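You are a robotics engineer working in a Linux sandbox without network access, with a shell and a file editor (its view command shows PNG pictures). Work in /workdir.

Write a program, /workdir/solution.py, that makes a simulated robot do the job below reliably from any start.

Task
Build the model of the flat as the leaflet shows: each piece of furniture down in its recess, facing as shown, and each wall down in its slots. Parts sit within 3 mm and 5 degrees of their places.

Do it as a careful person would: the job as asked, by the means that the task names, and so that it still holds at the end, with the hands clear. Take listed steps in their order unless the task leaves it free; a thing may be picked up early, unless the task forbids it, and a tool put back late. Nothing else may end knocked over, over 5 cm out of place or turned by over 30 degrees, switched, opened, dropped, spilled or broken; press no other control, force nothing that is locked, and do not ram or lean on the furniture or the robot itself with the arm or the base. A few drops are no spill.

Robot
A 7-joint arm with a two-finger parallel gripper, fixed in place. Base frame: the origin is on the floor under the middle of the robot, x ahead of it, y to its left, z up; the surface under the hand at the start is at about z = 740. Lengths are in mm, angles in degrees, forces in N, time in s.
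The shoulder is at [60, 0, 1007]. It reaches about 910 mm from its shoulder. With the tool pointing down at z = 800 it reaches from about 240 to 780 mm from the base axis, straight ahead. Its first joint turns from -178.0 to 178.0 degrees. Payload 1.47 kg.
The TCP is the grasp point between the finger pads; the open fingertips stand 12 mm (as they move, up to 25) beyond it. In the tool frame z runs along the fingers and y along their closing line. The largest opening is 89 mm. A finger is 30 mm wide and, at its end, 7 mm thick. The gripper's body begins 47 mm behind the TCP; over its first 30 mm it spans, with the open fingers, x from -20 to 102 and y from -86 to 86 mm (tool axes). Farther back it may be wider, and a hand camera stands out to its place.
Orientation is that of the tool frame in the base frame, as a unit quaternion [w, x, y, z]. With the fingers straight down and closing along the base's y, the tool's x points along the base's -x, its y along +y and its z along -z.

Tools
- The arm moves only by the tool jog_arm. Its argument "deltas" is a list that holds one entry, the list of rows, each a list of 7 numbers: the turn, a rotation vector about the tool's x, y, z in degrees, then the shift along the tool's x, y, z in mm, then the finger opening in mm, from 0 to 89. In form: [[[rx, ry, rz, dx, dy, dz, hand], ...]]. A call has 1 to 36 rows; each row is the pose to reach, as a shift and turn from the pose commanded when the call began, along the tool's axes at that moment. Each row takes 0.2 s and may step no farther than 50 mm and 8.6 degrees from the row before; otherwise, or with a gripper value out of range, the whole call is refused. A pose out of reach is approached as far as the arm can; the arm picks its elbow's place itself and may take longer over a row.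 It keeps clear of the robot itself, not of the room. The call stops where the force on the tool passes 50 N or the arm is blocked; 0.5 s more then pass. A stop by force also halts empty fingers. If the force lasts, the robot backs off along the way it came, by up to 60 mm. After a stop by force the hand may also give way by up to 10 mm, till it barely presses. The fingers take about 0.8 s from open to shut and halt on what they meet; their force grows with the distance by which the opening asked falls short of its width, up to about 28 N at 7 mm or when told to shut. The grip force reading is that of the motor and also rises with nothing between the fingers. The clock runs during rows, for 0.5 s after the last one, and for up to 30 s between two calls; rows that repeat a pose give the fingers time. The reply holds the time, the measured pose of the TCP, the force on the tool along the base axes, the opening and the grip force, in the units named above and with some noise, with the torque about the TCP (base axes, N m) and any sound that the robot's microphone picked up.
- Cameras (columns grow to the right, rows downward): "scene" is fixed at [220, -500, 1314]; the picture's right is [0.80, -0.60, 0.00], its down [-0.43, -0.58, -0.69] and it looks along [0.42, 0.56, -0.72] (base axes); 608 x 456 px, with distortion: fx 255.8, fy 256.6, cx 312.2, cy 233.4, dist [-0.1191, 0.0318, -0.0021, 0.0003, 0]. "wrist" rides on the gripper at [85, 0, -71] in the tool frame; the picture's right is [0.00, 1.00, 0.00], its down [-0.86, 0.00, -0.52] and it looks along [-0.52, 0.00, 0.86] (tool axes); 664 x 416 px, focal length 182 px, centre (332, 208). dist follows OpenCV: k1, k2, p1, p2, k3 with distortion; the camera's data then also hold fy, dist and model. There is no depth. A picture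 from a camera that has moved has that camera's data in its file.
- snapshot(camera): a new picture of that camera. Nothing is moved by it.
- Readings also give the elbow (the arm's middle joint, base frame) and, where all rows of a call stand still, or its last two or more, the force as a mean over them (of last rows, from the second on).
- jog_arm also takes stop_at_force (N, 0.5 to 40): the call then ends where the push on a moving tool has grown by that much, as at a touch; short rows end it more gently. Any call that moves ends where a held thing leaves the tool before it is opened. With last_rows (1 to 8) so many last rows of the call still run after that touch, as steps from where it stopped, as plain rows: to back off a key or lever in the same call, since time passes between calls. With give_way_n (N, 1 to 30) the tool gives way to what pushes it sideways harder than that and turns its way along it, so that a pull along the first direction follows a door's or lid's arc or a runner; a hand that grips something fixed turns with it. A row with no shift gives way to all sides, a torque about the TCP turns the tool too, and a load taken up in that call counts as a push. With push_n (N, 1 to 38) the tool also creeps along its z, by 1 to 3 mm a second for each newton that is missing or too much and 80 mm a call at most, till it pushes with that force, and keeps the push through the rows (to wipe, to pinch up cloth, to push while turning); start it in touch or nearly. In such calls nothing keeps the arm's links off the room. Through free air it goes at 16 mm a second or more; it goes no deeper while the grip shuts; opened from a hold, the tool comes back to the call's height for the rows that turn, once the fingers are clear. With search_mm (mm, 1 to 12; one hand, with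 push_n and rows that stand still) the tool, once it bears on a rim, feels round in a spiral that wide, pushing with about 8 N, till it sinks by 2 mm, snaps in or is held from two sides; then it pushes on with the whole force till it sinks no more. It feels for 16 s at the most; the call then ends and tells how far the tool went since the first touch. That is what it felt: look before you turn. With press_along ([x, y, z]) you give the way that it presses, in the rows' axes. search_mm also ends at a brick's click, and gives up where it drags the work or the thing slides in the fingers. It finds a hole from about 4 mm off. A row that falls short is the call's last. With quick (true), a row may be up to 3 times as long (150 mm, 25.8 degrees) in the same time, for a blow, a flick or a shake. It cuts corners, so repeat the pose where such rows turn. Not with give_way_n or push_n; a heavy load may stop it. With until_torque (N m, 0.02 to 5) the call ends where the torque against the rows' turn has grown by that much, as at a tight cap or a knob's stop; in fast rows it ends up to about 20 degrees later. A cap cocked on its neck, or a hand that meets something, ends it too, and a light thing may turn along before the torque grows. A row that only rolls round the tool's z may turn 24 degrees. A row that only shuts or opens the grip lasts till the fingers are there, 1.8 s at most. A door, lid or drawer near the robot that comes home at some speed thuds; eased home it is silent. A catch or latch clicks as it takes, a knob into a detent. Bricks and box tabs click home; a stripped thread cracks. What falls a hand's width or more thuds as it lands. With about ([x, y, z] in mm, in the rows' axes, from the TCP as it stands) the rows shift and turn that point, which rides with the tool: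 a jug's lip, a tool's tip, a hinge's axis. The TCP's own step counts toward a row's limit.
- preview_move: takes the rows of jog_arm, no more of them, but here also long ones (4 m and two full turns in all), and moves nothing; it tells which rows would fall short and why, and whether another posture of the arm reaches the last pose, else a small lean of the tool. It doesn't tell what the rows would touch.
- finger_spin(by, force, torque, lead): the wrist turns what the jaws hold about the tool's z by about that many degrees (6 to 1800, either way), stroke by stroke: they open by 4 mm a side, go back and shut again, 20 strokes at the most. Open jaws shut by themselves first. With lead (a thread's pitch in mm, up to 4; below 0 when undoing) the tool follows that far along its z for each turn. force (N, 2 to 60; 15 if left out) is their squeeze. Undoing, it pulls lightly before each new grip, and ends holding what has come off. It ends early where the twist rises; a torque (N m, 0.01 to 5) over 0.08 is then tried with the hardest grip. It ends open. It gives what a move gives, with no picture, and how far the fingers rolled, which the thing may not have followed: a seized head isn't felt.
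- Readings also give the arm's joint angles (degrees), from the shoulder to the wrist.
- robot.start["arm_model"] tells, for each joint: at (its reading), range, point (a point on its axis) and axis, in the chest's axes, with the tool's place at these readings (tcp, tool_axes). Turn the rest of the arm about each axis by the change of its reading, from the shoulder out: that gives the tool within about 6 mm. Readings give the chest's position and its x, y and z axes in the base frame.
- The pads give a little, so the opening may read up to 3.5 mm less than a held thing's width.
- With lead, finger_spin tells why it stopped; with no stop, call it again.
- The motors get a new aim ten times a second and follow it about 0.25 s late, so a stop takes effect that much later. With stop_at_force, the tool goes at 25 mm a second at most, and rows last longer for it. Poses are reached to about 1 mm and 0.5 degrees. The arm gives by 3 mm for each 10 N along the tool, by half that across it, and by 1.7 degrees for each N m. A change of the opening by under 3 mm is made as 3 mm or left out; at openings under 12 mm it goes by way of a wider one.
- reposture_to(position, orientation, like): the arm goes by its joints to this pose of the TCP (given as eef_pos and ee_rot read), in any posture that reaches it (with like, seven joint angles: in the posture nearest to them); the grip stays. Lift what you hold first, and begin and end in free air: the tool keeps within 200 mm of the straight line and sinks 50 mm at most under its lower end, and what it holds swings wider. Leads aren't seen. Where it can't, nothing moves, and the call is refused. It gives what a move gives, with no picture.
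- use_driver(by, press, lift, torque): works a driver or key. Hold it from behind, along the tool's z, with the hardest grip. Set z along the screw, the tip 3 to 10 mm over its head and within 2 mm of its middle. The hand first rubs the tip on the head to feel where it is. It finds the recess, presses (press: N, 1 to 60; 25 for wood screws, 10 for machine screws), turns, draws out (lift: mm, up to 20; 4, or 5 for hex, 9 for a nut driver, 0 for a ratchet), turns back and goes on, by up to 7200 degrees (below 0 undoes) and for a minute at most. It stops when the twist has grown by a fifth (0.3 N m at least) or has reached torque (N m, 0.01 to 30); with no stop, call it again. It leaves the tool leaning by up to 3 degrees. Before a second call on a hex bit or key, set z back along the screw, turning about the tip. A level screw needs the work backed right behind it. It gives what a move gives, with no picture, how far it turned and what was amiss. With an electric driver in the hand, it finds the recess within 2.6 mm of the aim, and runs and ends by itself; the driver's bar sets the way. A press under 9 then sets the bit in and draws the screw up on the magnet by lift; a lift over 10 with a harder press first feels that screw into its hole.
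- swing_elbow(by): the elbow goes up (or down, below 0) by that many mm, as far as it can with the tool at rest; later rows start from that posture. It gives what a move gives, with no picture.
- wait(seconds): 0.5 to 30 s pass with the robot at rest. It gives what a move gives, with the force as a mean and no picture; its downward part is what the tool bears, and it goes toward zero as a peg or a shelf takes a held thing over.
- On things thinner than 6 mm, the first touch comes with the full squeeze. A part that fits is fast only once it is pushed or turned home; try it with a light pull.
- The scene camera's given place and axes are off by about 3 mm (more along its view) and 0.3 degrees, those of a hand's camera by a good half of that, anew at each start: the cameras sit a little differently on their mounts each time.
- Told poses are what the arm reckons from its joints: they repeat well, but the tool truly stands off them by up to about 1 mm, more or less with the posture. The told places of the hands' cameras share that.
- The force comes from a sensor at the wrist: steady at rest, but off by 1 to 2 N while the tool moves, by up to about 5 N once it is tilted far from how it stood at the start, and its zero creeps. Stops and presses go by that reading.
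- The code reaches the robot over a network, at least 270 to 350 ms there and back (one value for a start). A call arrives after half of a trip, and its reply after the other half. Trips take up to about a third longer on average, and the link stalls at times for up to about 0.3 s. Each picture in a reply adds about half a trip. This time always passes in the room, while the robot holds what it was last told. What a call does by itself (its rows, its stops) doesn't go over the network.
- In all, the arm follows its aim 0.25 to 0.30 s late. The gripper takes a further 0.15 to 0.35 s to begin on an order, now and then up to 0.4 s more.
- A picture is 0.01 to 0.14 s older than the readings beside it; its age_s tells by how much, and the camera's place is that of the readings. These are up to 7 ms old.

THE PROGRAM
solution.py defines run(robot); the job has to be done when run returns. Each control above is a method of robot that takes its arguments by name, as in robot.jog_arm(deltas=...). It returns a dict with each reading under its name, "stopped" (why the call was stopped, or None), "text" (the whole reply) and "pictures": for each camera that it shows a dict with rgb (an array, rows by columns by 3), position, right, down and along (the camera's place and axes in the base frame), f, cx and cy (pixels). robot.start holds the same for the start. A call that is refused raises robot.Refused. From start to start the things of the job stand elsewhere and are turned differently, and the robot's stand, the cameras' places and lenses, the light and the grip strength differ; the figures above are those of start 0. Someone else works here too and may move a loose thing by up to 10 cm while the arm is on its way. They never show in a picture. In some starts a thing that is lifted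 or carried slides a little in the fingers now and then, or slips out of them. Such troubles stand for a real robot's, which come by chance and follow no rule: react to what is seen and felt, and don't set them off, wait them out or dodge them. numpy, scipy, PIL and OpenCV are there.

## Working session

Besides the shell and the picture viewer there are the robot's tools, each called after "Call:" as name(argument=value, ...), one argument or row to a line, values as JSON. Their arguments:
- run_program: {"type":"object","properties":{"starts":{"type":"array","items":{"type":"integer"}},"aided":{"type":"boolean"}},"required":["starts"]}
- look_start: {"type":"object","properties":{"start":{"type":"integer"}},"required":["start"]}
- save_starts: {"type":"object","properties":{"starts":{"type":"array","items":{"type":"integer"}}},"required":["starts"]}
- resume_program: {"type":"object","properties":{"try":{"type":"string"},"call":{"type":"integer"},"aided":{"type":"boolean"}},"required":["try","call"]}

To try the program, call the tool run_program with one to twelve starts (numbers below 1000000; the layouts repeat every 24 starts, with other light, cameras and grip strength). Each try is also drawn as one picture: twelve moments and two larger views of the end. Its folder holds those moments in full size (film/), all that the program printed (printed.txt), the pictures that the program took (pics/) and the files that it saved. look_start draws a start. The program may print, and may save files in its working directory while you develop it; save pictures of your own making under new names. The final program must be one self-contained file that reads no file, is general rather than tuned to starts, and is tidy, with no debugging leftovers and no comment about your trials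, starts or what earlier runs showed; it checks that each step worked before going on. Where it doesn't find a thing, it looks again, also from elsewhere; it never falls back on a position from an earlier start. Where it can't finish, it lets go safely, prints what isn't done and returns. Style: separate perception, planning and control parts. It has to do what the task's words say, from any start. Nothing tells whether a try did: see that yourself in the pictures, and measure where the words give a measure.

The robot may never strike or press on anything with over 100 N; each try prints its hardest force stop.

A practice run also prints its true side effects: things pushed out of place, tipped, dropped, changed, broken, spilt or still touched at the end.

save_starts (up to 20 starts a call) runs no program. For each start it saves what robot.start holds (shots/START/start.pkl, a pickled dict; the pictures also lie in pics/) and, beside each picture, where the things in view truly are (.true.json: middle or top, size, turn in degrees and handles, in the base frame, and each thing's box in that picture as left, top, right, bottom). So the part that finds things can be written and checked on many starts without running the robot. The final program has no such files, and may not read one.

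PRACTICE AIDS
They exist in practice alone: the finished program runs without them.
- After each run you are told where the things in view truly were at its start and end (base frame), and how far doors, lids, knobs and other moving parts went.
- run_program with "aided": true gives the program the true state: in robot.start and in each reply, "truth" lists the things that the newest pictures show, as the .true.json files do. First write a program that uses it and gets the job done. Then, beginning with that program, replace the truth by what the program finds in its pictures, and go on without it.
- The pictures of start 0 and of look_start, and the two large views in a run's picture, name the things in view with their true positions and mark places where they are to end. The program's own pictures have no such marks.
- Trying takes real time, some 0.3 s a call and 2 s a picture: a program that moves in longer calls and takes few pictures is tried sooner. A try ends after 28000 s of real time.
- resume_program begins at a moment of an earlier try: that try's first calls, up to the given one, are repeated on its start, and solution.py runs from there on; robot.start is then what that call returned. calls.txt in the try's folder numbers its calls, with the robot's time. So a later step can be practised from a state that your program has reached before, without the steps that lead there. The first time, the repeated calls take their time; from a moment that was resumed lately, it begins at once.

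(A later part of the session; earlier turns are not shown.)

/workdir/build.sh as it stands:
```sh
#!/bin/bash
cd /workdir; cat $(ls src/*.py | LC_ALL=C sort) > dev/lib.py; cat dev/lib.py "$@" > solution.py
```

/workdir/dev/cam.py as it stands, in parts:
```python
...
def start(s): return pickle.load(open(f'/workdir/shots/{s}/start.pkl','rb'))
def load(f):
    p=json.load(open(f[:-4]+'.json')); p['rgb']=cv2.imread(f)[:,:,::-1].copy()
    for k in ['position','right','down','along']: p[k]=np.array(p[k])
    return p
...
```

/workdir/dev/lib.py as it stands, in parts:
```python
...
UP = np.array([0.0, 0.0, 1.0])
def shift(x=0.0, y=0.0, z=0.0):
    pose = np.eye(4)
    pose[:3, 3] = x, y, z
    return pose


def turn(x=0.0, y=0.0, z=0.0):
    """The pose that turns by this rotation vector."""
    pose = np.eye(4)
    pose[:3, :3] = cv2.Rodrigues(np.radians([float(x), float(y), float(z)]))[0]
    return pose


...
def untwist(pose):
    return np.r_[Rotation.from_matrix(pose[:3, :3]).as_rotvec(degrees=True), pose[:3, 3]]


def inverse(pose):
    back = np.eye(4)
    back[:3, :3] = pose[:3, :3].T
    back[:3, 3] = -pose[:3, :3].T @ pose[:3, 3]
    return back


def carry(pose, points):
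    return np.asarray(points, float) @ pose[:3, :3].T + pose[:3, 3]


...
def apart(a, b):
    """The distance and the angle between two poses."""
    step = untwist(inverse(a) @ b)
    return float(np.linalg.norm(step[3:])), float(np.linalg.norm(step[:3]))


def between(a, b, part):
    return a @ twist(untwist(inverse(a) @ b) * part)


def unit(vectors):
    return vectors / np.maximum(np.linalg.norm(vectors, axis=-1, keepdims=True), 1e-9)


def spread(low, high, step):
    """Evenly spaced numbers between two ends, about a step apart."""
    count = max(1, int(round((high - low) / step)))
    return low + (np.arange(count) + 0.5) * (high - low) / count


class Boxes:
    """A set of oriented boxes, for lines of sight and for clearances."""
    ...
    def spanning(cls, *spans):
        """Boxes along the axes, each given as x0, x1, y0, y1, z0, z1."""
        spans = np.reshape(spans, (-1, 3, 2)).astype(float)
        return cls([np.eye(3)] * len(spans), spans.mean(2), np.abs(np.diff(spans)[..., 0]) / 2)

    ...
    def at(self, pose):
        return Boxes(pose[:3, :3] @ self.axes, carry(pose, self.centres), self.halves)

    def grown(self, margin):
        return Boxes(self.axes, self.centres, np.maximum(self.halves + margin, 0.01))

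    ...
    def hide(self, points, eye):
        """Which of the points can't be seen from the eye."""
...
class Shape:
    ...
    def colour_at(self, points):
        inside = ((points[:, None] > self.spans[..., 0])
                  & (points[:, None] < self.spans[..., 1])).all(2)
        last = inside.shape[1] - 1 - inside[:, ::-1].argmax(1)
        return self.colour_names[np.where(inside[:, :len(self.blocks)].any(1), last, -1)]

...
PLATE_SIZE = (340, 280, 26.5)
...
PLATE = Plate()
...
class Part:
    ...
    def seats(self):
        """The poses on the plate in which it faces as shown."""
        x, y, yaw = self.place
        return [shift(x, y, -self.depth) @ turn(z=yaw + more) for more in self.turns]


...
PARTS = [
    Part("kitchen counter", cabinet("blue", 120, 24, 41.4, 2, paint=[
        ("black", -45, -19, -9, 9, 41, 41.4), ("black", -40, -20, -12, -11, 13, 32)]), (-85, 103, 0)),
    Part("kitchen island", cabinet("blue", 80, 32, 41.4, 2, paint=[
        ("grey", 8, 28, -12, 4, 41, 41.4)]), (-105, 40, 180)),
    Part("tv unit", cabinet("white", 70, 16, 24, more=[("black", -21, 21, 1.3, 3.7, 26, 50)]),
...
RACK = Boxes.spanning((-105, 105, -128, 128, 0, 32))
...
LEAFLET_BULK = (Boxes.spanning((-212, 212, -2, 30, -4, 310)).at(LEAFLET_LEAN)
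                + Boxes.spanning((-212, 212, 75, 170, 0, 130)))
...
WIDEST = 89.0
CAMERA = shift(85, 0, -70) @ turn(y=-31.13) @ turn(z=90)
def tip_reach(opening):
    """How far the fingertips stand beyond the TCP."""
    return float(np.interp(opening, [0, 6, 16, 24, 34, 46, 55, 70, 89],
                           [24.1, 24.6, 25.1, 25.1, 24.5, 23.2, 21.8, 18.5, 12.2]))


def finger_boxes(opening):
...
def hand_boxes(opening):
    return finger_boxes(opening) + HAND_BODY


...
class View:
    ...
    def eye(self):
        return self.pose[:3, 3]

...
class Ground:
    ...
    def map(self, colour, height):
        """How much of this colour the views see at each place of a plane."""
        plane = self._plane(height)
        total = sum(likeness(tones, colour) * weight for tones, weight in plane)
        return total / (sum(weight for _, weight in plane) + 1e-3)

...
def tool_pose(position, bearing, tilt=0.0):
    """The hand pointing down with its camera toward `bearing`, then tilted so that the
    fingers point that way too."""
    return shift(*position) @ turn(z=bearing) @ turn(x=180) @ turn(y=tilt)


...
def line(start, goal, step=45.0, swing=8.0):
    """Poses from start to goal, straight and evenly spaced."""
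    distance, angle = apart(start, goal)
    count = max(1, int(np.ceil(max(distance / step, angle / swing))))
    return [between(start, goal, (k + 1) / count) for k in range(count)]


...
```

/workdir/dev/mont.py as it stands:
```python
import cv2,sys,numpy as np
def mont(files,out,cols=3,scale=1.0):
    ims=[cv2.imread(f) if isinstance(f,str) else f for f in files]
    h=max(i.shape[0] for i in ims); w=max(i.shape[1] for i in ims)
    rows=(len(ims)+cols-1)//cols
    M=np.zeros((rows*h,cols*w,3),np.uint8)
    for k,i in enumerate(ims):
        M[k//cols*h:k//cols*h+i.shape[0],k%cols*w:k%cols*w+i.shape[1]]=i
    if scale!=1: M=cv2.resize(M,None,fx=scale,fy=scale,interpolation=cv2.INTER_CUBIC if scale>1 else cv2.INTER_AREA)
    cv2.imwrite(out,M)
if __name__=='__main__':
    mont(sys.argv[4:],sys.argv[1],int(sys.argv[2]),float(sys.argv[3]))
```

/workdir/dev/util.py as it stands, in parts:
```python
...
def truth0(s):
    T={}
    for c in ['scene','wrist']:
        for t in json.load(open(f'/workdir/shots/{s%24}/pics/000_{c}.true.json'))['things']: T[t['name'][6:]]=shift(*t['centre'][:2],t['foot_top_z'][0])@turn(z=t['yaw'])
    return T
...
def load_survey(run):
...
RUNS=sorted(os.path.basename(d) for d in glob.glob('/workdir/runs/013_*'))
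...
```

View /workdir/dev/m1.png

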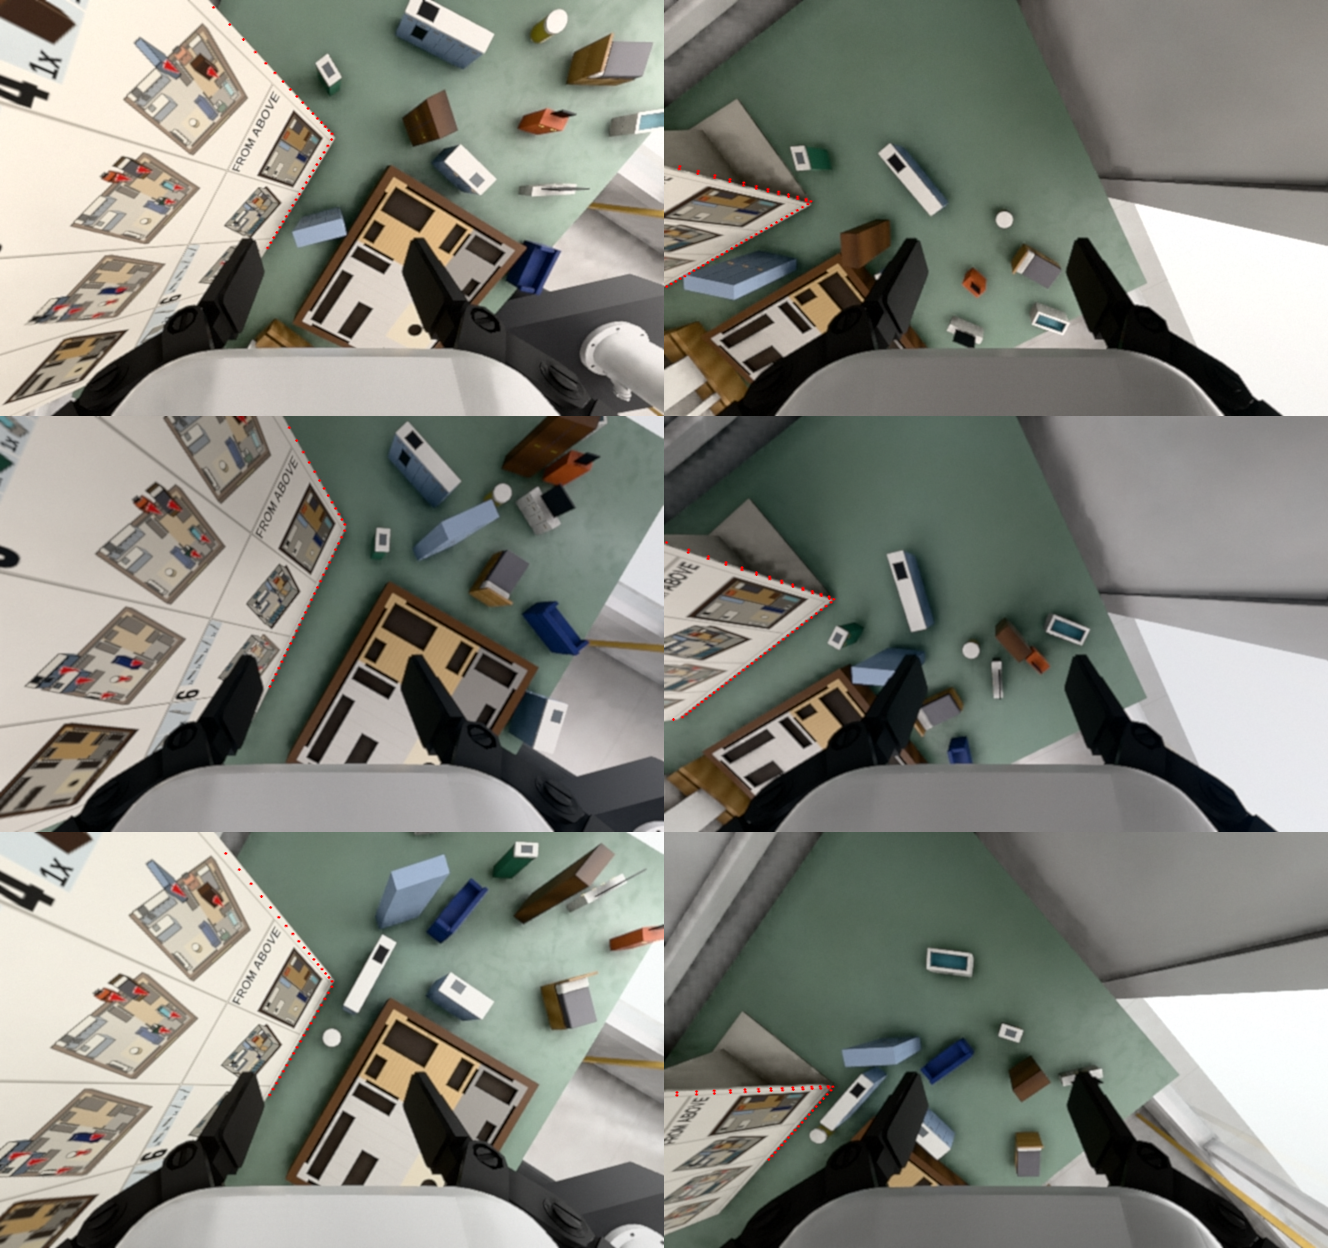

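```bash
cd /workdir && cat > dev/t10.py <<'EOF'
from util import *
V,sc,P=load_survey(RUNS[0]); v=V[8]
for u in [(440,178),(660,190),(440,200),(660,245),(0,60),(70,0)]:
    d=v.pose[:3,:3]@np.r_[(np.array(u)-v.centre)/v.focal,1]; X=v.eye-d*v.eye[2]/d[2]; print(u,carry(inverse(P),X))
print({tuple(np.round(np.array(cam.start(s)['chest position'])+cam.start(s)['arm_model']['point'][0])) for s in range(24)})
EOF
python3 dev/t10.py
cat > src/d_scene.py <<'EOF'


# ======================================================================================
# Perception: what is known of the table
# ======================================================================================

TABLE_AREA = (-630, 630, -215, 485)
TABLE_TOP = -PLATE_SIZE[2]
ROOM = Boxes.spanning((*TABLE_AREA, TABLE_TOP - 40, TABLE_TOP), (-900, 900, 490, 600, -100, 900),
                      (690, 800, -900, 600, -100, 900))


@dataclass
class Scene:
    """The poses of the plate, the leaflet, the rack and the loose parts, and the parts' seats."""
    plate: np.ndarray
    leaflet: np.ndarray = None
    rack: np.ndarray = None
    loose: dict = field(default_factory=dict)
    seated: dict = field(default_factory=dict)

    def poses(self):
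        return {**self.loose, **{part: self.plate @ seat for part, seat in self.seated.items()}}

    def parts(self, *without):
        return sum((part.shape.blocks.at(pose) for part, pose in self.poses().items()
                    if part not in without), Boxes())

    def stands(self):
        return sum((boxes.at(pose) for boxes, pose in [(LEAFLET_BULK, self.leaflet), (RACK, self.rack)]
                    if pose is not None), Boxes())

    def screens(self, *without):
        """What may hide a thing from a camera."""
        return self.parts(*without) + self.stands() + PLATE.hull.grown(-0.05).at(self.plate)

    def obstacles(self, *without):
        return self.screens(*without) + ROOM.at(self.plate)
EOF
cat > src/e_planning.py <<'EOF'


# ======================================================================================
# Planning: reach and routes
# ======================================================================================

SHOULDER = np.array([60.0, 0.0, 1007.0])
UPPER_ARM, FOREARM, HAND = np.array([52.5, 0, 293]), np.array([-77.5, 0, 342.5]), np.array([-76, 0, 247])


def wrap(angle):
    return (angle + 180) % 360 - 180


def tool_pose(position, bearing, tilt=0.0):
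    """The hand pointing down with its camera toward `bearing`, then tilted so that the
    fingers point that way too."""
    return shift(*position) @ turn(z=bearing) @ turn(x=180) @ turn(y=tilt)


def tool_at(joints):
    a, b, c, d, e, f, g = joints
    return (shift(*SHOULDER) @ turn(z=a) @ turn(y=b) @ turn(z=c) @ shift(*UPPER_ARM) @ turn(y=d)
            @ shift(*FOREARM) @ turn(z=e) @ turn(y=f) @ shift(*HAND) @ turn(z=g + 180))


def posture(tool, spare=6.0):
    """The joint angles for this pose with the elbow up, or None where it is out of reach."""
    upper, fore = np.linalg.norm(UPPER_ARM), np.linalg.norm(FOREARM)
    along = tool[:3, 2]
    flange = tool[:3, 3] - HAND[2] * along - SHOULDER
    forward = flange
    for _ in range(4):
        wrist = flange + HAND[0] * unit(forward - (forward @ along) * along)
        span, azimuth = np.linalg.norm(wrist), np.arctan2(wrist[1], wrist[0])
        at_shoulder, at_elbow = np.arccos(np.clip(
            [(upper ** 2 + span ** 2 - fore ** 2) / (2 * upper * span),
             (upper ** 2 + fore ** 2 - span ** 2) / (2 * upper * fore)], -1, 1))
        shoulder = np.arccos(wrist[2] / span) - at_shoulder - np.arcsin(UPPER_ARM[0] / upper)
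        elbow = np.pi - at_elbow + np.arcsin(UPPER_ARM[0] / upper) - np.arcsin(FOREARM[0] / fore)
        forward = np.r_[np.sin(shoulder + elbow) * np.array([np.cos(azimuth), np.sin(azimuth)]),
                        np.cos(shoulder + elbow)]
    azimuth, shoulder, elbow = np.degrees([azimuth, shoulder, elbow])
    hand = (turn(y=-shoulder - elbow) @ turn(z=-azimuth) @ tool)[:3, :3]
    swivel, bend, roll = np.degrees([np.arctan2(hand[1, 2], hand[0, 2]), np.arccos(np.clip(hand[2, 2], -1, 1)),
                                     np.arctan2(hand[2, 1], -hand[2, 0])])
    if span > upper + fore - spare or np.hypot(*wrist[:2]) < 90 or elbow > 172 or bend < 12 or abs(swivel) > 110:
        return None
    return np.array([azimuth, shoulder, 0.0, elbow, swivel, bend, wrap(roll + 180)])


def strain(joints):
    """A cost for postures near the arm's limits."""
    return max(0, abs(joints[6]) - 155) / 8 + max(0, 50 - joints[3]) / 15 + max(0, 25 - joints[5]) / 10


def line(start, goal, step=45.0, swing=8.0):
    """Poses from start to goal, straight and evenly spaced."""
    distance, angle = apart(start, goal)
    count = max(1, int(np.ceil(max(distance / step, angle / swing))))
    return [between(start, goal, (k + 1) / count) for k in range(count)]


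def raised(pose, by):
    return shift(z=by) @ pose


def keeps_clear(poses, body, obstacles, margin):
    """Whether the body keeps the margin all the way, or near the ends what those allow."""
    first, last = (body.at(pose).gap(obstacles, margin) - 0.5 for pose in (poses[0], poses[-1]))
    for pose in poses[1:-1]:
        need = min(margin, *(gap + 0.2 * sum(apart(pose, end)) * (margin > 10)
                             for gap, end in [(first, poses[0]), (last, poses[-1])]))
        if body.at(pose).gap(obstacles, margin + 1) < need:
            return False
    return True


def slide_is_clear(start, goal, body, obstacles):
    poses = [start] + line(start, goal, 12, 4)
    return (keeps_clear(poses, body, obstacles, 6)
            and all(posture(pose, 2) is not None for pose in poses[3::3]))


def swing_is_clear(first, last, body, obstacles):
    """The same for a move by the joints, from one posture to another."""
    count = int(np.abs(last - first) @ [3, 3, 1, 2, 1, 1, 1] / 10) + 3
    return keeps_clear([tool_at(joints) for joints in np.linspace(first, last, count)], body, obstacles, 22)


def perch(pose, height):
    """The pose lifted to a height, and drawn toward the arm as far as reach asks."""
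    pose = raised(pose, max(0, height - pose[2, 3]))
    inward = unit((SHOULDER - pose[:3, 3]) * [1, 1, 0])
    for distance in range(0, 200, 20):
        drawn = shift(*(distance * inward)) @ pose
        if posture(drawn) is not None:
            return drawn
    return None


def route(start, joints, goal, body, obstacles):
    """Legs from start to goal, each (straight, pose); the others go by the joints."""
    distance, angle = apart(start, goal)
    if distance < 130 and angle < 25 and slide_is_clear(start, goal, body, obstacles):
        return [(True, goal)]
    low = min(start[2, 3], goal[2, 3])
    for via_hub, height in itertools.product((False, True), low + np.array([0, 40, 80, 120, 160, 210, 270])):
        first, last = perch(start, height), perch(goal, height)
        if first is None or last is None:
            continue
        moved = [apart(a, b)[0] > 1 for a, b in [(start, first), (last, goal)]]
        stops = [posture(first) if moved[0] else joints, posture(last)]
        if via_hub:
            azimuth, roll = np.mean(stops, axis=0)[[0, 6]]
            stops.insert(1, np.array([azimuth, -22, 0, 125, 0, 77, roll]))
        if (all(swing_is_clear(a, b, body, obstacles) for a, b in zip(stops, stops[1:]))
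                and slide_is_clear(start, first, body, obstacles) and slide_is_clear(last, goal, body, obstacles)):
            return ([(True, first)] * moved[0] + [(False, tool_at(stops[1]))] * via_hub + [(False, last)]
                    + [(True, goal)] * moved[1])
    return None


# ======================================================================================
# Planning: places to look from
# ======================================================================================

def lookouts(point, distance, scene, wish, joints, *without):
    """Hand poses from which the point is seen, the best first.

    `wish` gives a cost for the direction from the point to the camera.
    """
    options = []
    for bearing, tilt, off, farther in itertools.product(
            range(0, 360, 15), range(-20, 51, 10), (19, 5), (1, 1.25, 1.6)):
        ahead = CAMERA[:3, 3] + distance * farther * turn(y=-off)[:3, 2]
        tool = tool_pose(point, bearing, tilt) @ shift(*-ahead)
        toward = unit(carry(tool, CAMERA[:3, 3]) - point)
        options.append((wish(toward) + 3 * (farther - 1) + abs(tilt) / 60 + (off < 19) / 4, tool))
    ranked = []
    for cost, tool in sorted(options, key=lambda option: option[0]):
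        if len(ranked) > 150:
            break
        angles = posture(tool, 10)
        if angles is not None:
            ranked.append((cost + strain(angles) + abs(angles[6] - joints[6]) / 400, tool))
    obstacles, screens, hand = scene.obstacles(), scene.screens(*without), hand_boxes(WIDEST)
    for _, tool in sorted(ranked, key=lambda option: option[0]):
        if (hand.at(tool).gap(obstacles, 30) > 22
                and not screens.hide(point[None], carry(tool, CAMERA[:3, 3]))[0]):
            yield tool


def from_above(toward):
    return 4 * (1 - toward[2])


def from_side(direction, slant):
    """The wish to look from this level direction, slanting by this much from the vertical."""
    best = np.sin(np.radians(slant)) * unit(direction) + np.cos(np.radians(slant)) * UP
    return lambda toward: 4 * np.linalg.norm(toward - best)


# ======================================================================================
# Planning: grasps and goals
# ======================================================================================

@dataclass
class Move:
    """How to take a part and where to put it."""
    part: Part
    grip: np.ndarray
    width: float
    opening: float
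    goal: np.ndarray
    cost: float


def upright_frame(shape, pose):
    """A level frame under the part, along its own axes, and its size in that frame."""
    axes = pose[:3, :3]
    level_axis = axes[:, np.argsort(np.abs(axes[2]) > 0.7, kind="stable")[0]]
    frame = turn(z=np.degrees(np.arctan2(level_axis[1], level_axis[0])))
    corners = carry(inverse(frame) @ pose, shape.hull.corners())
    low, high = corners.min(0), corners.max(0)
    return frame @ shift(*(low + high)[:2] / 2, low[2]), high - low


PAD = np.array(list(itertools.product(spread(-15, 15, 3), [0], spread(-33, 0, 3))))


def pad_contact(shape, grip, width):
    """The area on which both pads bear, and its middle in the part's frame."""
    pads = [carry(grip, PAD + [0, side * (width / 2 - 0.6), tip_reach(width)]) for side in (-1, 1)]
    both = (shape.colour_at(pads[0]) != "") & (shape.colour_at(pads[1]) != "")
    return 9.0 * both.sum(), np.mean(pads, axis=0)[both].mean(0) if both.any() else np.zeros(3)


def grips(part, pose, tilts, sunk):
    """The ways to take a part, as (cost, the tool's pose in the part's frame, width).

    The fingertips stay `sunk` above its underside.
    """
    frame, size = upright_frame(part.shape, pose)
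    centre = (part.shape.low + part.shape.high) / 2
    found = []
    for bearing, tilt in itertools.product(range(0, 360, 30 if len(part.turns) > 2 else 90), tilts):
        length, width = size[:2] if bearing % 180 == 0 else size[1::-1]
        if width > 82:
            continue
        lowest = sunk + 3 + 15 * abs(np.sin(np.radians(tilt)))
        heights = {max(lowest, min(size[2], 200) - depth) for depth in ((30, 20) if part.is_wall else (45, 32, 18))}
        reach = max(0, length / 2 - (30 if part.is_wall else 12))
        offsets = [0] + [side * offset for offset in (12, 24, 40, 60, 80, 100) for side in (-1, 1) if offset <= reach]
        for height, offset in itertools.product(heights, offsets):
            tip = tool_pose((offset, 0, height), 0, tilt) @ shift(z=-tip_reach(width))
            grip = inverse(pose) @ frame @ turn(z=bearing) @ tip
            area, middle = pad_contact(part.shape, grip, width)
            if area < 170 or hand_boxes(width + 3).at(grip).gap(part.shape.blocks, 2) < 0.5:
                continue
            end = carry(inverse(grip @ CAMERA) @ inverse(pose) @ frame @ turn(z=bearing), [length / 2, 0, size[2]])
            cost = (abs(tilt) / 12 + 250 / area + np.linalg.norm((middle - centre)[:2]) / (50 if part.is_wall else 15)
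                    + 2.5 * (width > length) + 3 * (end[1] / end[2] < -1.05))
            found.append((cost, grip, width))
    return sorted(found, key=lambda option: option[0])


def hover_height(part, pose, tool, opening):
    """How far to raise the tool for its fingers to pass over the part."""
    top = carry(pose, part.shape.hull.corners())[:, 2].max()
    return top + 10 - finger_boxes(opening).at(tool).corners()[:, 2].min()


def approach_cost(tool, rise, openings, obstacles, least):
    """The cost of coming straight down to this pose, and the best of the openings for it."""
    angles = posture(tool)
    if angles is None or posture(raised(tool, rise)) is None:
        return np.inf, None
    best = (np.inf, None)
    for rank, opening in enumerate(openings):
        hand = hand_boxes(opening)
        gap = min(hand.at(raised(tool, up)).gap(obstacles, 8) for up in np.arange(0, rise + 10, 20))
        if gap >= least:
            best = min(best, (strain(angles) + 0.3 * rank + (8 - gap) / 4, opening))
        if gap >= 8:
            break
    return best


def plan_move(part, scene, goals, tilts, sunk=0.0, without=()):
    """The cheapest way to take a loose part to one of the goals, each (cost, pose)."""
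    pose, best = scene.poses()[part], None
    things = scene.parts(part, *without) + scene.stands().grown(4)
    floors = (ROOM + PLATE.hull).at(scene.plate)
    for cost, grip, width in grips(part, pose, tilts, sunk):
        limit = np.inf if best is None else best.cost
        if cost >= limit:
            break
        tool, closed = pose @ grip, hand_boxes(width)
        if closed.at(tool).gap(floors, 3) < 2:
            continue
        openings = sorted({min(WIDEST, width + more) for more in (18, 12, 8)}, reverse=True)
        rise = 115 if part.is_wall else hover_height(part, pose, tool, width)
        more, opening = approach_cost(tool, rise, openings, things + floors.grown([0, 0, -6]), 2)
        for goal_cost, goal in goals:
            if cost + more + goal_cost >= limit:
                break
            if (goal @ grip)[2, 2] > -0.45 or closed.at(goal @ grip).gap(floors, 3) < 2:
                continue
            last, _ = approach_cost(goal @ grip, 115 if part.is_wall else 45, [min(WIDEST, width + 7)], things, 1.5)
            if cost + more + goal_cost + last < limit:
                limit = cost + more + goal_cost + last
                best = Move(part, grip, width, opening, goal, limit)
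    return best


def plan_install(part, scene, without=()):
    goals = [(0.0, scene.plate @ seat) for seat in part.seats()]
    return plan_move(part, scene, goals, (0, 10, -10, 20, -20), part.depth, without)


def free_spots(part, scene, count=5):
    """Places on the table with room round them, within easy reach and near the part."""
    pose, radius = scene.poses()[part], np.linalg.norm(part.shape.size) / 2
    things, probe, spots = scene.screens(part), Boxes.spanning((-1, 1, -1, 1, 0, 150)), []
    x0, x1, y0, y1 = np.add(TABLE_AREA, np.multiply([1, -1, 1, -1], radius + 30))
    for x, y in itertools.product(spread(x0, x1, 35), spread(y0, y1, 35)):
        spot = scene.plate @ shift(x, y, TABLE_TOP)
        reach = np.hypot(*(spot[:3, 3] - SHOULDER)[:2])
        room = probe.at(spot).gap(things, 200) - radius if 300 < reach < 650 else 0
        if room > 12:
            spots.append((max(0, 55 - room) / 12 + apart(spot, pose)[0] / 200 + max(0, reach - 560) / 40, spot))
    chosen = []
    for cost, spot in sorted(spots, key=lambda option: option[0]):
        if len(chosen) < count and all(apart(spot, other)[0] > 60 for _, other in chosen):
            chosen.append((cost, spot))
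    return chosen


def plan_set_aside(part, scene, without=()):
    goals = [(cost, spot @ turn(z=yaw)) for cost, spot in free_spots(part, scene) for yaw in range(0, 360, 30)]
    return plan_move(part, scene, goals, (0, 15, -15, 30, -30, 40, 50, 60), 0.0, without)
EOF
cat > dev/t11.py <<'EOF'
from util import *
PL=json.load(open('dev/plates.json'))
def scene_of(s):
    x,y,yaw=PL[str(s)]; sc=Scene(shift(x+1,y+1,766.5)@turn(z=yaw)); T=truth0(s)
    T['balcony wall']=between(T['entrance wall'],T['back wall'],.5)
    sc.loose={p:T[p.name] for p in PARTS}; sc.leaflet=sc.plate@shift(-40,265,-26.5)
    return sc
if __name__=='__main__':
  for s in map(int,sys.argv[1:]):
    sc=scene_of(s); out=[]; t0=time.time()
    for p in PARTS:
        m=plan_install(p,sc); tag=''
        if m is None:
            m=plan_set_aside(p,sc)
            if m is None: out.append(p.name+':NONE'); del sc.loose[p]; continue
            tool=sc.loose[p]@m.grip; tag=f'aside(t{np.degrees(np.arccos(-tool[2,2])):.0f} c{m.cost:.1f})'
            sc.loose[p]=m.goal; m=plan_install(p,sc)
            if m is None: out.append(p.name+tag+':NONE2'); del sc.loose[p]; continue
        tool=sc.loose[p]@m.grip; tilt=np.degrees(np.arccos(np.clip(-tool[2,2],-1,1)))
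        if tag or m.cost>3.5 or tilt>1 or s==0: out.append(f"{p.name[-12:]} {tag} c{m.cost:.1f} t{tilt:.0f} w{m.width:.0f}/{m.opening:.0f} @{m.grip[0,3]:.0f},{m.grip[1,3]:.0f},{m.grip[2,3]:.0f}")
        del sc.loose[p]; sc.seated[p]=inverse(sc.plate)@m.goal
    print(s,round(time.time()-t0),' | '.join(out),flush=True)
EOF
./build.sh; cd dev; python3 -c "
from util import *
t=tool_pose([500,100,900],70,30); q=posture(t); print(q,untwist(inverse(t)@tool_at(q)))
print(tool_at([39.05,-.5,.25,96.99,0,83.56,-140.72])[:3,3], tool_at([1.3,34.1,-2.1,78.3,-30.,55.5,74.2])[:3,3])"; cd ..; python3 dev/t11.py 0 9 17
```

```text
(440, 178) [1003.59 -221.01 -766.05]
(660, 190) [2094.66 -932.58 -766.05]
(440, 200) [ 951.96 -339.41 -766.05]
(660, 245) [ 2025.57 -1288.28  -766.05]
(0, 60) [-706.79 1456.73 -766.05]
(70, 0) [-209.27 1465.66 -766.05]
{(np.float64(60.0), np.float64(0.0), np.float64(1007.0))}
[  3.41  -4.03   0.   138.15  43.51  41.79 -98.72] [-0.    0.   -0.    0.96  0.15  0.  ]
[ 427.41  300.73 1091.67] [747.59 -86.56 957.5 ]
0 1 chen counter  c0.3 t0 w24/42 @-0,0,35 | tchen island  c0.3 t0 w32/50 @-0,0,35 | tv unit  c0.6 t0 w16/34 @0,0,35 | coffee table  c0.7 t0 w28/46 @0,0,35 | sofa  c0.7 t0 w34/52 @0,-0,34 | desk  c0.7 t0 w22/40 @0,0,43 | washstand  c3.6 t20 w20/38 @-9,-0,45 | bathtub  c1.8 t0 w30/48 @-0,0,35 | bed  c1.1 t0 w46/64 @-0,0,33 | wardrobe  c1.6 t10 w24/42 @-4,0,75 | larder  c3.7 t10 w70/88 @-0,-3,59 | g inner wall  c1.7 t10 w6/24 @8,0,104 | t inner wall  c1.5 t0 w6/24 @-24,0,105 | side wall  c0.9 t0 w6/24 @-24,-0,105 | ntrance wall  c1.0 t0 w6/24 @24,0,105 | balcony wall  c1.2 t0 w6/24 @-40,0,95 | back wall  c1.1 t0 w6/24 @-40,0,95
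9 1 kitchen counter:NONE | coffee table  c1.8 t10 w28/46 @4,0,37 | washstand aside(t40 c9.6) c0.3 t0 w20/38 @-0,0,35 | g inner wall  c1.7 t10 w6/24 @8,0,104
17 1 washstand  c2.1 t10 w20/38 @-4,0,46 | bathtub aside(t40 c8.7) c0.5 t0 w30/48 @-0,-0,35 | larder  c3.7 t10 w70/88 @-0,3,59 | g inner wall  c1.7 t10 w6/24 @8,-0,104
```

```bash
cd /workdir; cat build.sh; wc -l src/*.py; cat src/a_geometry.py src/b_kit.py
```

```text
#!/bin/bash
cd /workdir; cat $(ls src/*.py | LC_ALL=C sort) > dev/lib.py; cat dev/lib.py "$@" > solution.py
  148 src/a_geometry.py
  108 src/b_kit.py
  108 src/b_parts.py
   41 src/b_zhand.py
  188 src/c_vision.py
  200 src/d_finding.py
   38 src/d_scene.py
  302 src/e_planning.py
   68 src/f_control.py
 1201 total
"""Builds the model flat: furniture into its recesses, then the walls into their slots.

Parts: geometry, the kit (what the leaflet shows), perception, planning, control, the job.
Lengths are in mm, angles in degrees, forces in N. Poses are 4 x 4 matrices.
"""
import itertools
from dataclasses import dataclass, field

import cv2
import numpy as np
from scipy import ndimage
from scipy.optimize import least_squares
from scipy.spatial.transform import Rotation

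# ======================================================================================
# Geometry
# ======================================================================================

UP = np.array([0.0, 0.0, 1.0])


def shift(x=0.0, y=0.0, z=0.0):
    pose = np.eye(4)
    pose[:3, 3] = x, y, z
    return pose


def turn(x=0.0, y=0.0, z=0.0):
    """The pose that turns by this rotation vector."""
    pose = np.eye(4)
    pose[:3, :3] = cv2.Rodrigues(np.radians([float(x), float(y), float(z)]))[0]
    return pose


def twist(step):
    """The pose for a rotation vector and a shift, given as six numbers."""
    return shift(*step[3:]) @ turn(*step[:3])


def untwist(pose):
    return np.r_[Rotation.from_matrix(pose[:3, :3]).as_rotvec(degrees=True), pose[:3, 3]]


def inverse(pose):
    back = np.eye(4)
    back[:3, :3] = pose[:3, :3].T
    back[:3, 3] = -pose[:3, :3].T @ pose[:3, 3]
    return back


def carry(pose, points):
    return np.asarray(points, float) @ pose[:3, :3].T + pose[:3, 3]


def heading(pose):
    return float(np.degrees(np.arctan2(pose[1, 0], pose[0, 0])))


def lean(pose):
    """The angle between the pose's z axis and the vertical."""
    return float(np.degrees(np.arccos(np.clip(pose[2, 2], -1, 1))))


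def level(pose, z=None):
    """The upright pose nearest to this one, if wanted at another height."""
    return shift(pose[0, 3], pose[1, 3], pose[2, 3] if z is None else z) @ turn(z=heading(pose))


def apart(a, b):
    """The distance and the angle between two poses."""
    step = untwist(inverse(a) @ b)
    return float(np.linalg.norm(step[3:])), float(np.linalg.norm(step[:3]))


def between(a, b, part):
    return a @ twist(untwist(inverse(a) @ b) * part)


def unit(vectors):
    return vectors / np.maximum(np.linalg.norm(vectors, axis=-1, keepdims=True), 1e-9)


def spread(low, high, step):
    """Evenly spaced numbers between two ends, about a step apart."""
    count = max(1, int(round((high - low) / step)))
    return low + (np.arange(count) + 0.5) * (high - low) / count


class Boxes:
    """A set of oriented boxes, for lines of sight and for clearances."""

    def __init__(self, axes=(), centres=(), halves=()):
        self.axes = np.reshape(axes, (-1, 3, 3)).astype(float)
        self.centres = np.reshape(centres, (-1, 3)).astype(float)
        self.halves = np.reshape(halves, (-1, 3)).astype(float)

    @classmethod
    def spanning(cls, *spans):
        """Boxes along the axes, each given as x0, x1, y0, y1, z0, z1."""
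        spans = np.reshape(spans, (-1, 3, 2)).astype(float)
        return cls([np.eye(3)] * len(spans), spans.mean(2), np.abs(np.diff(spans)[..., 0]) / 2)

    def __len__(self):
        return len(self.centres)

    def __add__(self, other):
        return Boxes(np.r_[self.axes, other.axes], np.r_[self.centres, other.centres],
                     np.r_[self.halves, other.halves])

    def at(self, pose):
        return Boxes(pose[:3, :3] @ self.axes, carry(pose, self.centres), self.halves)

    def grown(self, margin):
        return Boxes(self.axes, self.centres, np.maximum(self.halves + margin, 0.01))

    def corners(self):
        signs = np.array(list(itertools.product((-1, 1), repeat=3)))
        reach = np.einsum("bij,bkj->bki", self.axes, self.halves[:, None] * signs)
        return (self.centres[:, None] + reach).reshape(-1, 3)

    def hide(self, points, eye):
        """Which of the points can't be seen from the eye."""
        if not len(self) or not len(points):
            return np.zeros(len(points), bool)
        start = np.einsum("bi,bij->bj", eye - self.centres, self.axes)[:, None]
        way = (points - eye) @ self.axes
        way = np.where(np.abs(way) < 1e-9, 1e-9, way)
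        middle, reach = -start / way, self.halves[:, None] / np.abs(way)
        enter, leave = (middle - reach).max(2), (middle + reach).min(2)
        return ((enter < leave) & (leave > 0) & (enter < 1)).any(0)

    def gap(self, other, far=60.0):
        """The clearance to other boxes, at most `far`; below zero where they overlap."""
        if not len(self) or not len(other):
            return far
        offset = other.centres[None] - self.centres[:, None]
        radii = np.linalg.norm(self.halves, axis=1)[:, None] + np.linalg.norm(other.halves, axis=1)
        i, j = np.nonzero(np.linalg.norm(offset, axis=2) - radii < far)
        if not len(i):
            return far
        a, b = self.axes[i].transpose(0, 2, 1), other.axes[j].transpose(0, 2, 1)
        crossed = np.cross(a[:, :, None], b[:, None]).reshape(-1, 9, 3)
        ways = unit(np.concatenate([a, b, crossed], 1))
        extent = (np.abs(ways @ self.axes[i]) @ self.halves[i][..., None]
                  + np.abs(ways @ other.axes[j]) @ other.halves[j][..., None])[..., 0]
        gaps = np.abs(ways @ offset[i, j][..., None])[..., 0] - extent
        gaps[np.linalg.norm(ways, axis=2) < 0.5] = -np.inf
        return float(min(far, gaps.max(1).min()))


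# ======================================================================================
# The kit: the parts' shapes, and their places as the leaflet shows them
# ======================================================================================

class Shape:
    """A thing made of coloured blocks (colour, x0, x1, y0, y1, z0, z1), standing on z = 0.

    Its front looks along -y. `paint` lies flush in the blocks' faces. From these come the
    sample points on its edges and faces that pictures are compared with.
    """

    def __init__(self, blocks, paint=(), step=3.0):
        self.blocks = Boxes.spanning(*[block[1:] for block in blocks])
        corners = self.blocks.corners()
        self.low, self.high = corners.min(0), corners.max(0)
        self.size = self.high - self.low
        self.hull = Boxes.spanning(np.c_[self.low, self.high])
        self.colour_names = np.array([block[0] for block in [*blocks, *paint]] + [""])
        self.spans = np.reshape([block[1:] for block in [*blocks, *paint]], (-1, 3, 2))
        self.edge_points, self.edge_ways = self._sample_edges(step)
        self.edge_light = np.zeros_like(self.edge_ways)
        self.face_points, self.face_normals, self.face_colours = self._sample_faces(step)

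    def colour_at(self, points):
        inside = ((points[:, None] > self.spans[..., 0])
                  & (points[:, None] < self.spans[..., 1])).all(2)
        last = inside.shape[1] - 1 - inside[:, ::-1].argmax(1)
        return self.colour_names[np.where(inside[:, :len(self.blocks)].any(1), last, -1)]

    def _sample_edges(self, step):
        points, ways, axes = [], [], np.eye(3)
        for span, (a, b, c) in itertools.product(self.spans, [(0, 1, 2), (1, 2, 0), (2, 0, 1)]):
            if span[a, 1] - span[a, 0] < 4:
                continue
            for u, v in itertools.product(span[b], span[c]):
                line = np.outer(spread(span[a, 0] + 1, span[a, 1] - 1, step), axes[a])
                line += u * axes[b] + v * axes[c]
                around = np.array([self.colour_at(line + 0.1 * (i * axes[b] + j * axes[c]))
                                   for i in (-1, 1) for j in (-1, 1)]).T
                real = [list(row).count("") % 2 == 1 or ("" in row and len(set(row)) > 2)
                        for row in around]
                points += list(line[real])
                ways += [axes[a]] * sum(real)
        points, first = np.unique(np.round(points, 2), axis=0, return_index=True)
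        return points, np.array(ways)[first]

    def _sample_faces(self, step):
        points, normals = [], []
        for span, axis, side in itertools.product(self.spans[:len(self.blocks)], range(3), (0, 1)):
            ticks = [[span[k, side]] if k == axis else spread(*span[k], step) for k in range(3)]
            grid = np.array(list(itertools.product(*ticks)))
            normal = np.eye(3)[axis] * (2 * side - 1)
            bare = grid[self.colour_at(grid + 0.1 * normal) == ""]
            points += list(bare)
            normals += [normal] * len(bare)
        points, normals = np.array(points), np.array(normals)
        return points, normals, self.colour_at(points - 0.1 * normals)


RECESSES = [(-85, 103, 120, 24), (-105, 40, 80, 32), (15, 80, 24, 70), (62, 104, 38, 22),
            (122, 75, 46, 80), (119, -20, 52, 24), (10, -69, 34, 88), (-137, -75, 16, 70),
            (60, -105, 34, 20), (130, -82, 30, 66)]
ROUND_RECESS = (-65, -70, 14)
SLOTS = [(-153, 65.5, 5.7, 83), (-153, -71.5, 5.7, 71), (153, 0, 5.7, 200), (0, 123, 260, 5.7),
         (-72.5, -123, 135, 5.7), (75, -123, 90, 5.7), (35, 76.5, 5.7, 61), (35, -57.5, 5.7, 99),
         (46, -40, 10, 5.7), (118, -40, 46, 5.7)]
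PLATE_SIZE = (340, 280, 26.5)
FLOOR_SIZE = (312, 252)


class Plate:
    """The model's base. Its origin is the middle of its top, x to the right, y to the back."""

    def __init__(self):
        length, width, height = PLATE_SIZE
        self.blocks = self.hull = Boxes.spanning(
            (-length / 2, length / 2, -width / 2, width / 2, -height, 0))
        points, light = [], []
        for x, y, *size in RECESSES + SLOTS:
            for axis, sign in itertools.product((0, 1), (-1, 1)):
                outward, along = np.eye(3)[axis] * sign, np.eye(3)[1 - axis]
                reach = size[1 - axis] / 2 - 1.5
                for place in spread(-reach, reach, 4):
                    points.append([x, y, 0] + outward * (size[axis] / 2 + 0.25) + along * place)
                    light.append(outward)
        x, y, radius = ROUND_RECESS
        for angle in spread(0, 2 * np.pi, 0.3):
            light.append([np.cos(angle), np.sin(angle), 0])
            points.append([x, y, 0] + np.multiply(light[-1], radius + 0.25))
        points, light = np.array(points), np.array(light)
        on_floor = (np.abs(points + light)[:, :2] < np.divide(FLOOR_SIZE, 2)).all(1)
        self.edge_points, self.edge_light = points[on_floor], light[on_floor]
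        self.edge_ways = np.cross(UP, self.edge_light)

    @staticmethod
    def brightness(x, y):
        """How light the empty plate is at these places, from 0 to 1."""
        floor = (np.abs(x) < FLOOR_SIZE[0] / 2) & (np.abs(y) < FLOOR_SIZE[1] / 2)
        light = np.where(floor, np.where(x < 35, 1.0, np.where(y > -40, 0.8, 0.6)), 0.3)
        for cx, cy, length, width in RECESSES + SLOTS:
            light[(np.abs(x - cx) < length / 2) & (np.abs(y - cy) < width / 2)] = 0.1
        light[np.hypot(x - ROUND_RECESS[0], y - ROUND_RECESS[1]) < ROUND_RECESS[2]] = 0.1
        return light


PLATE = Plate()
```

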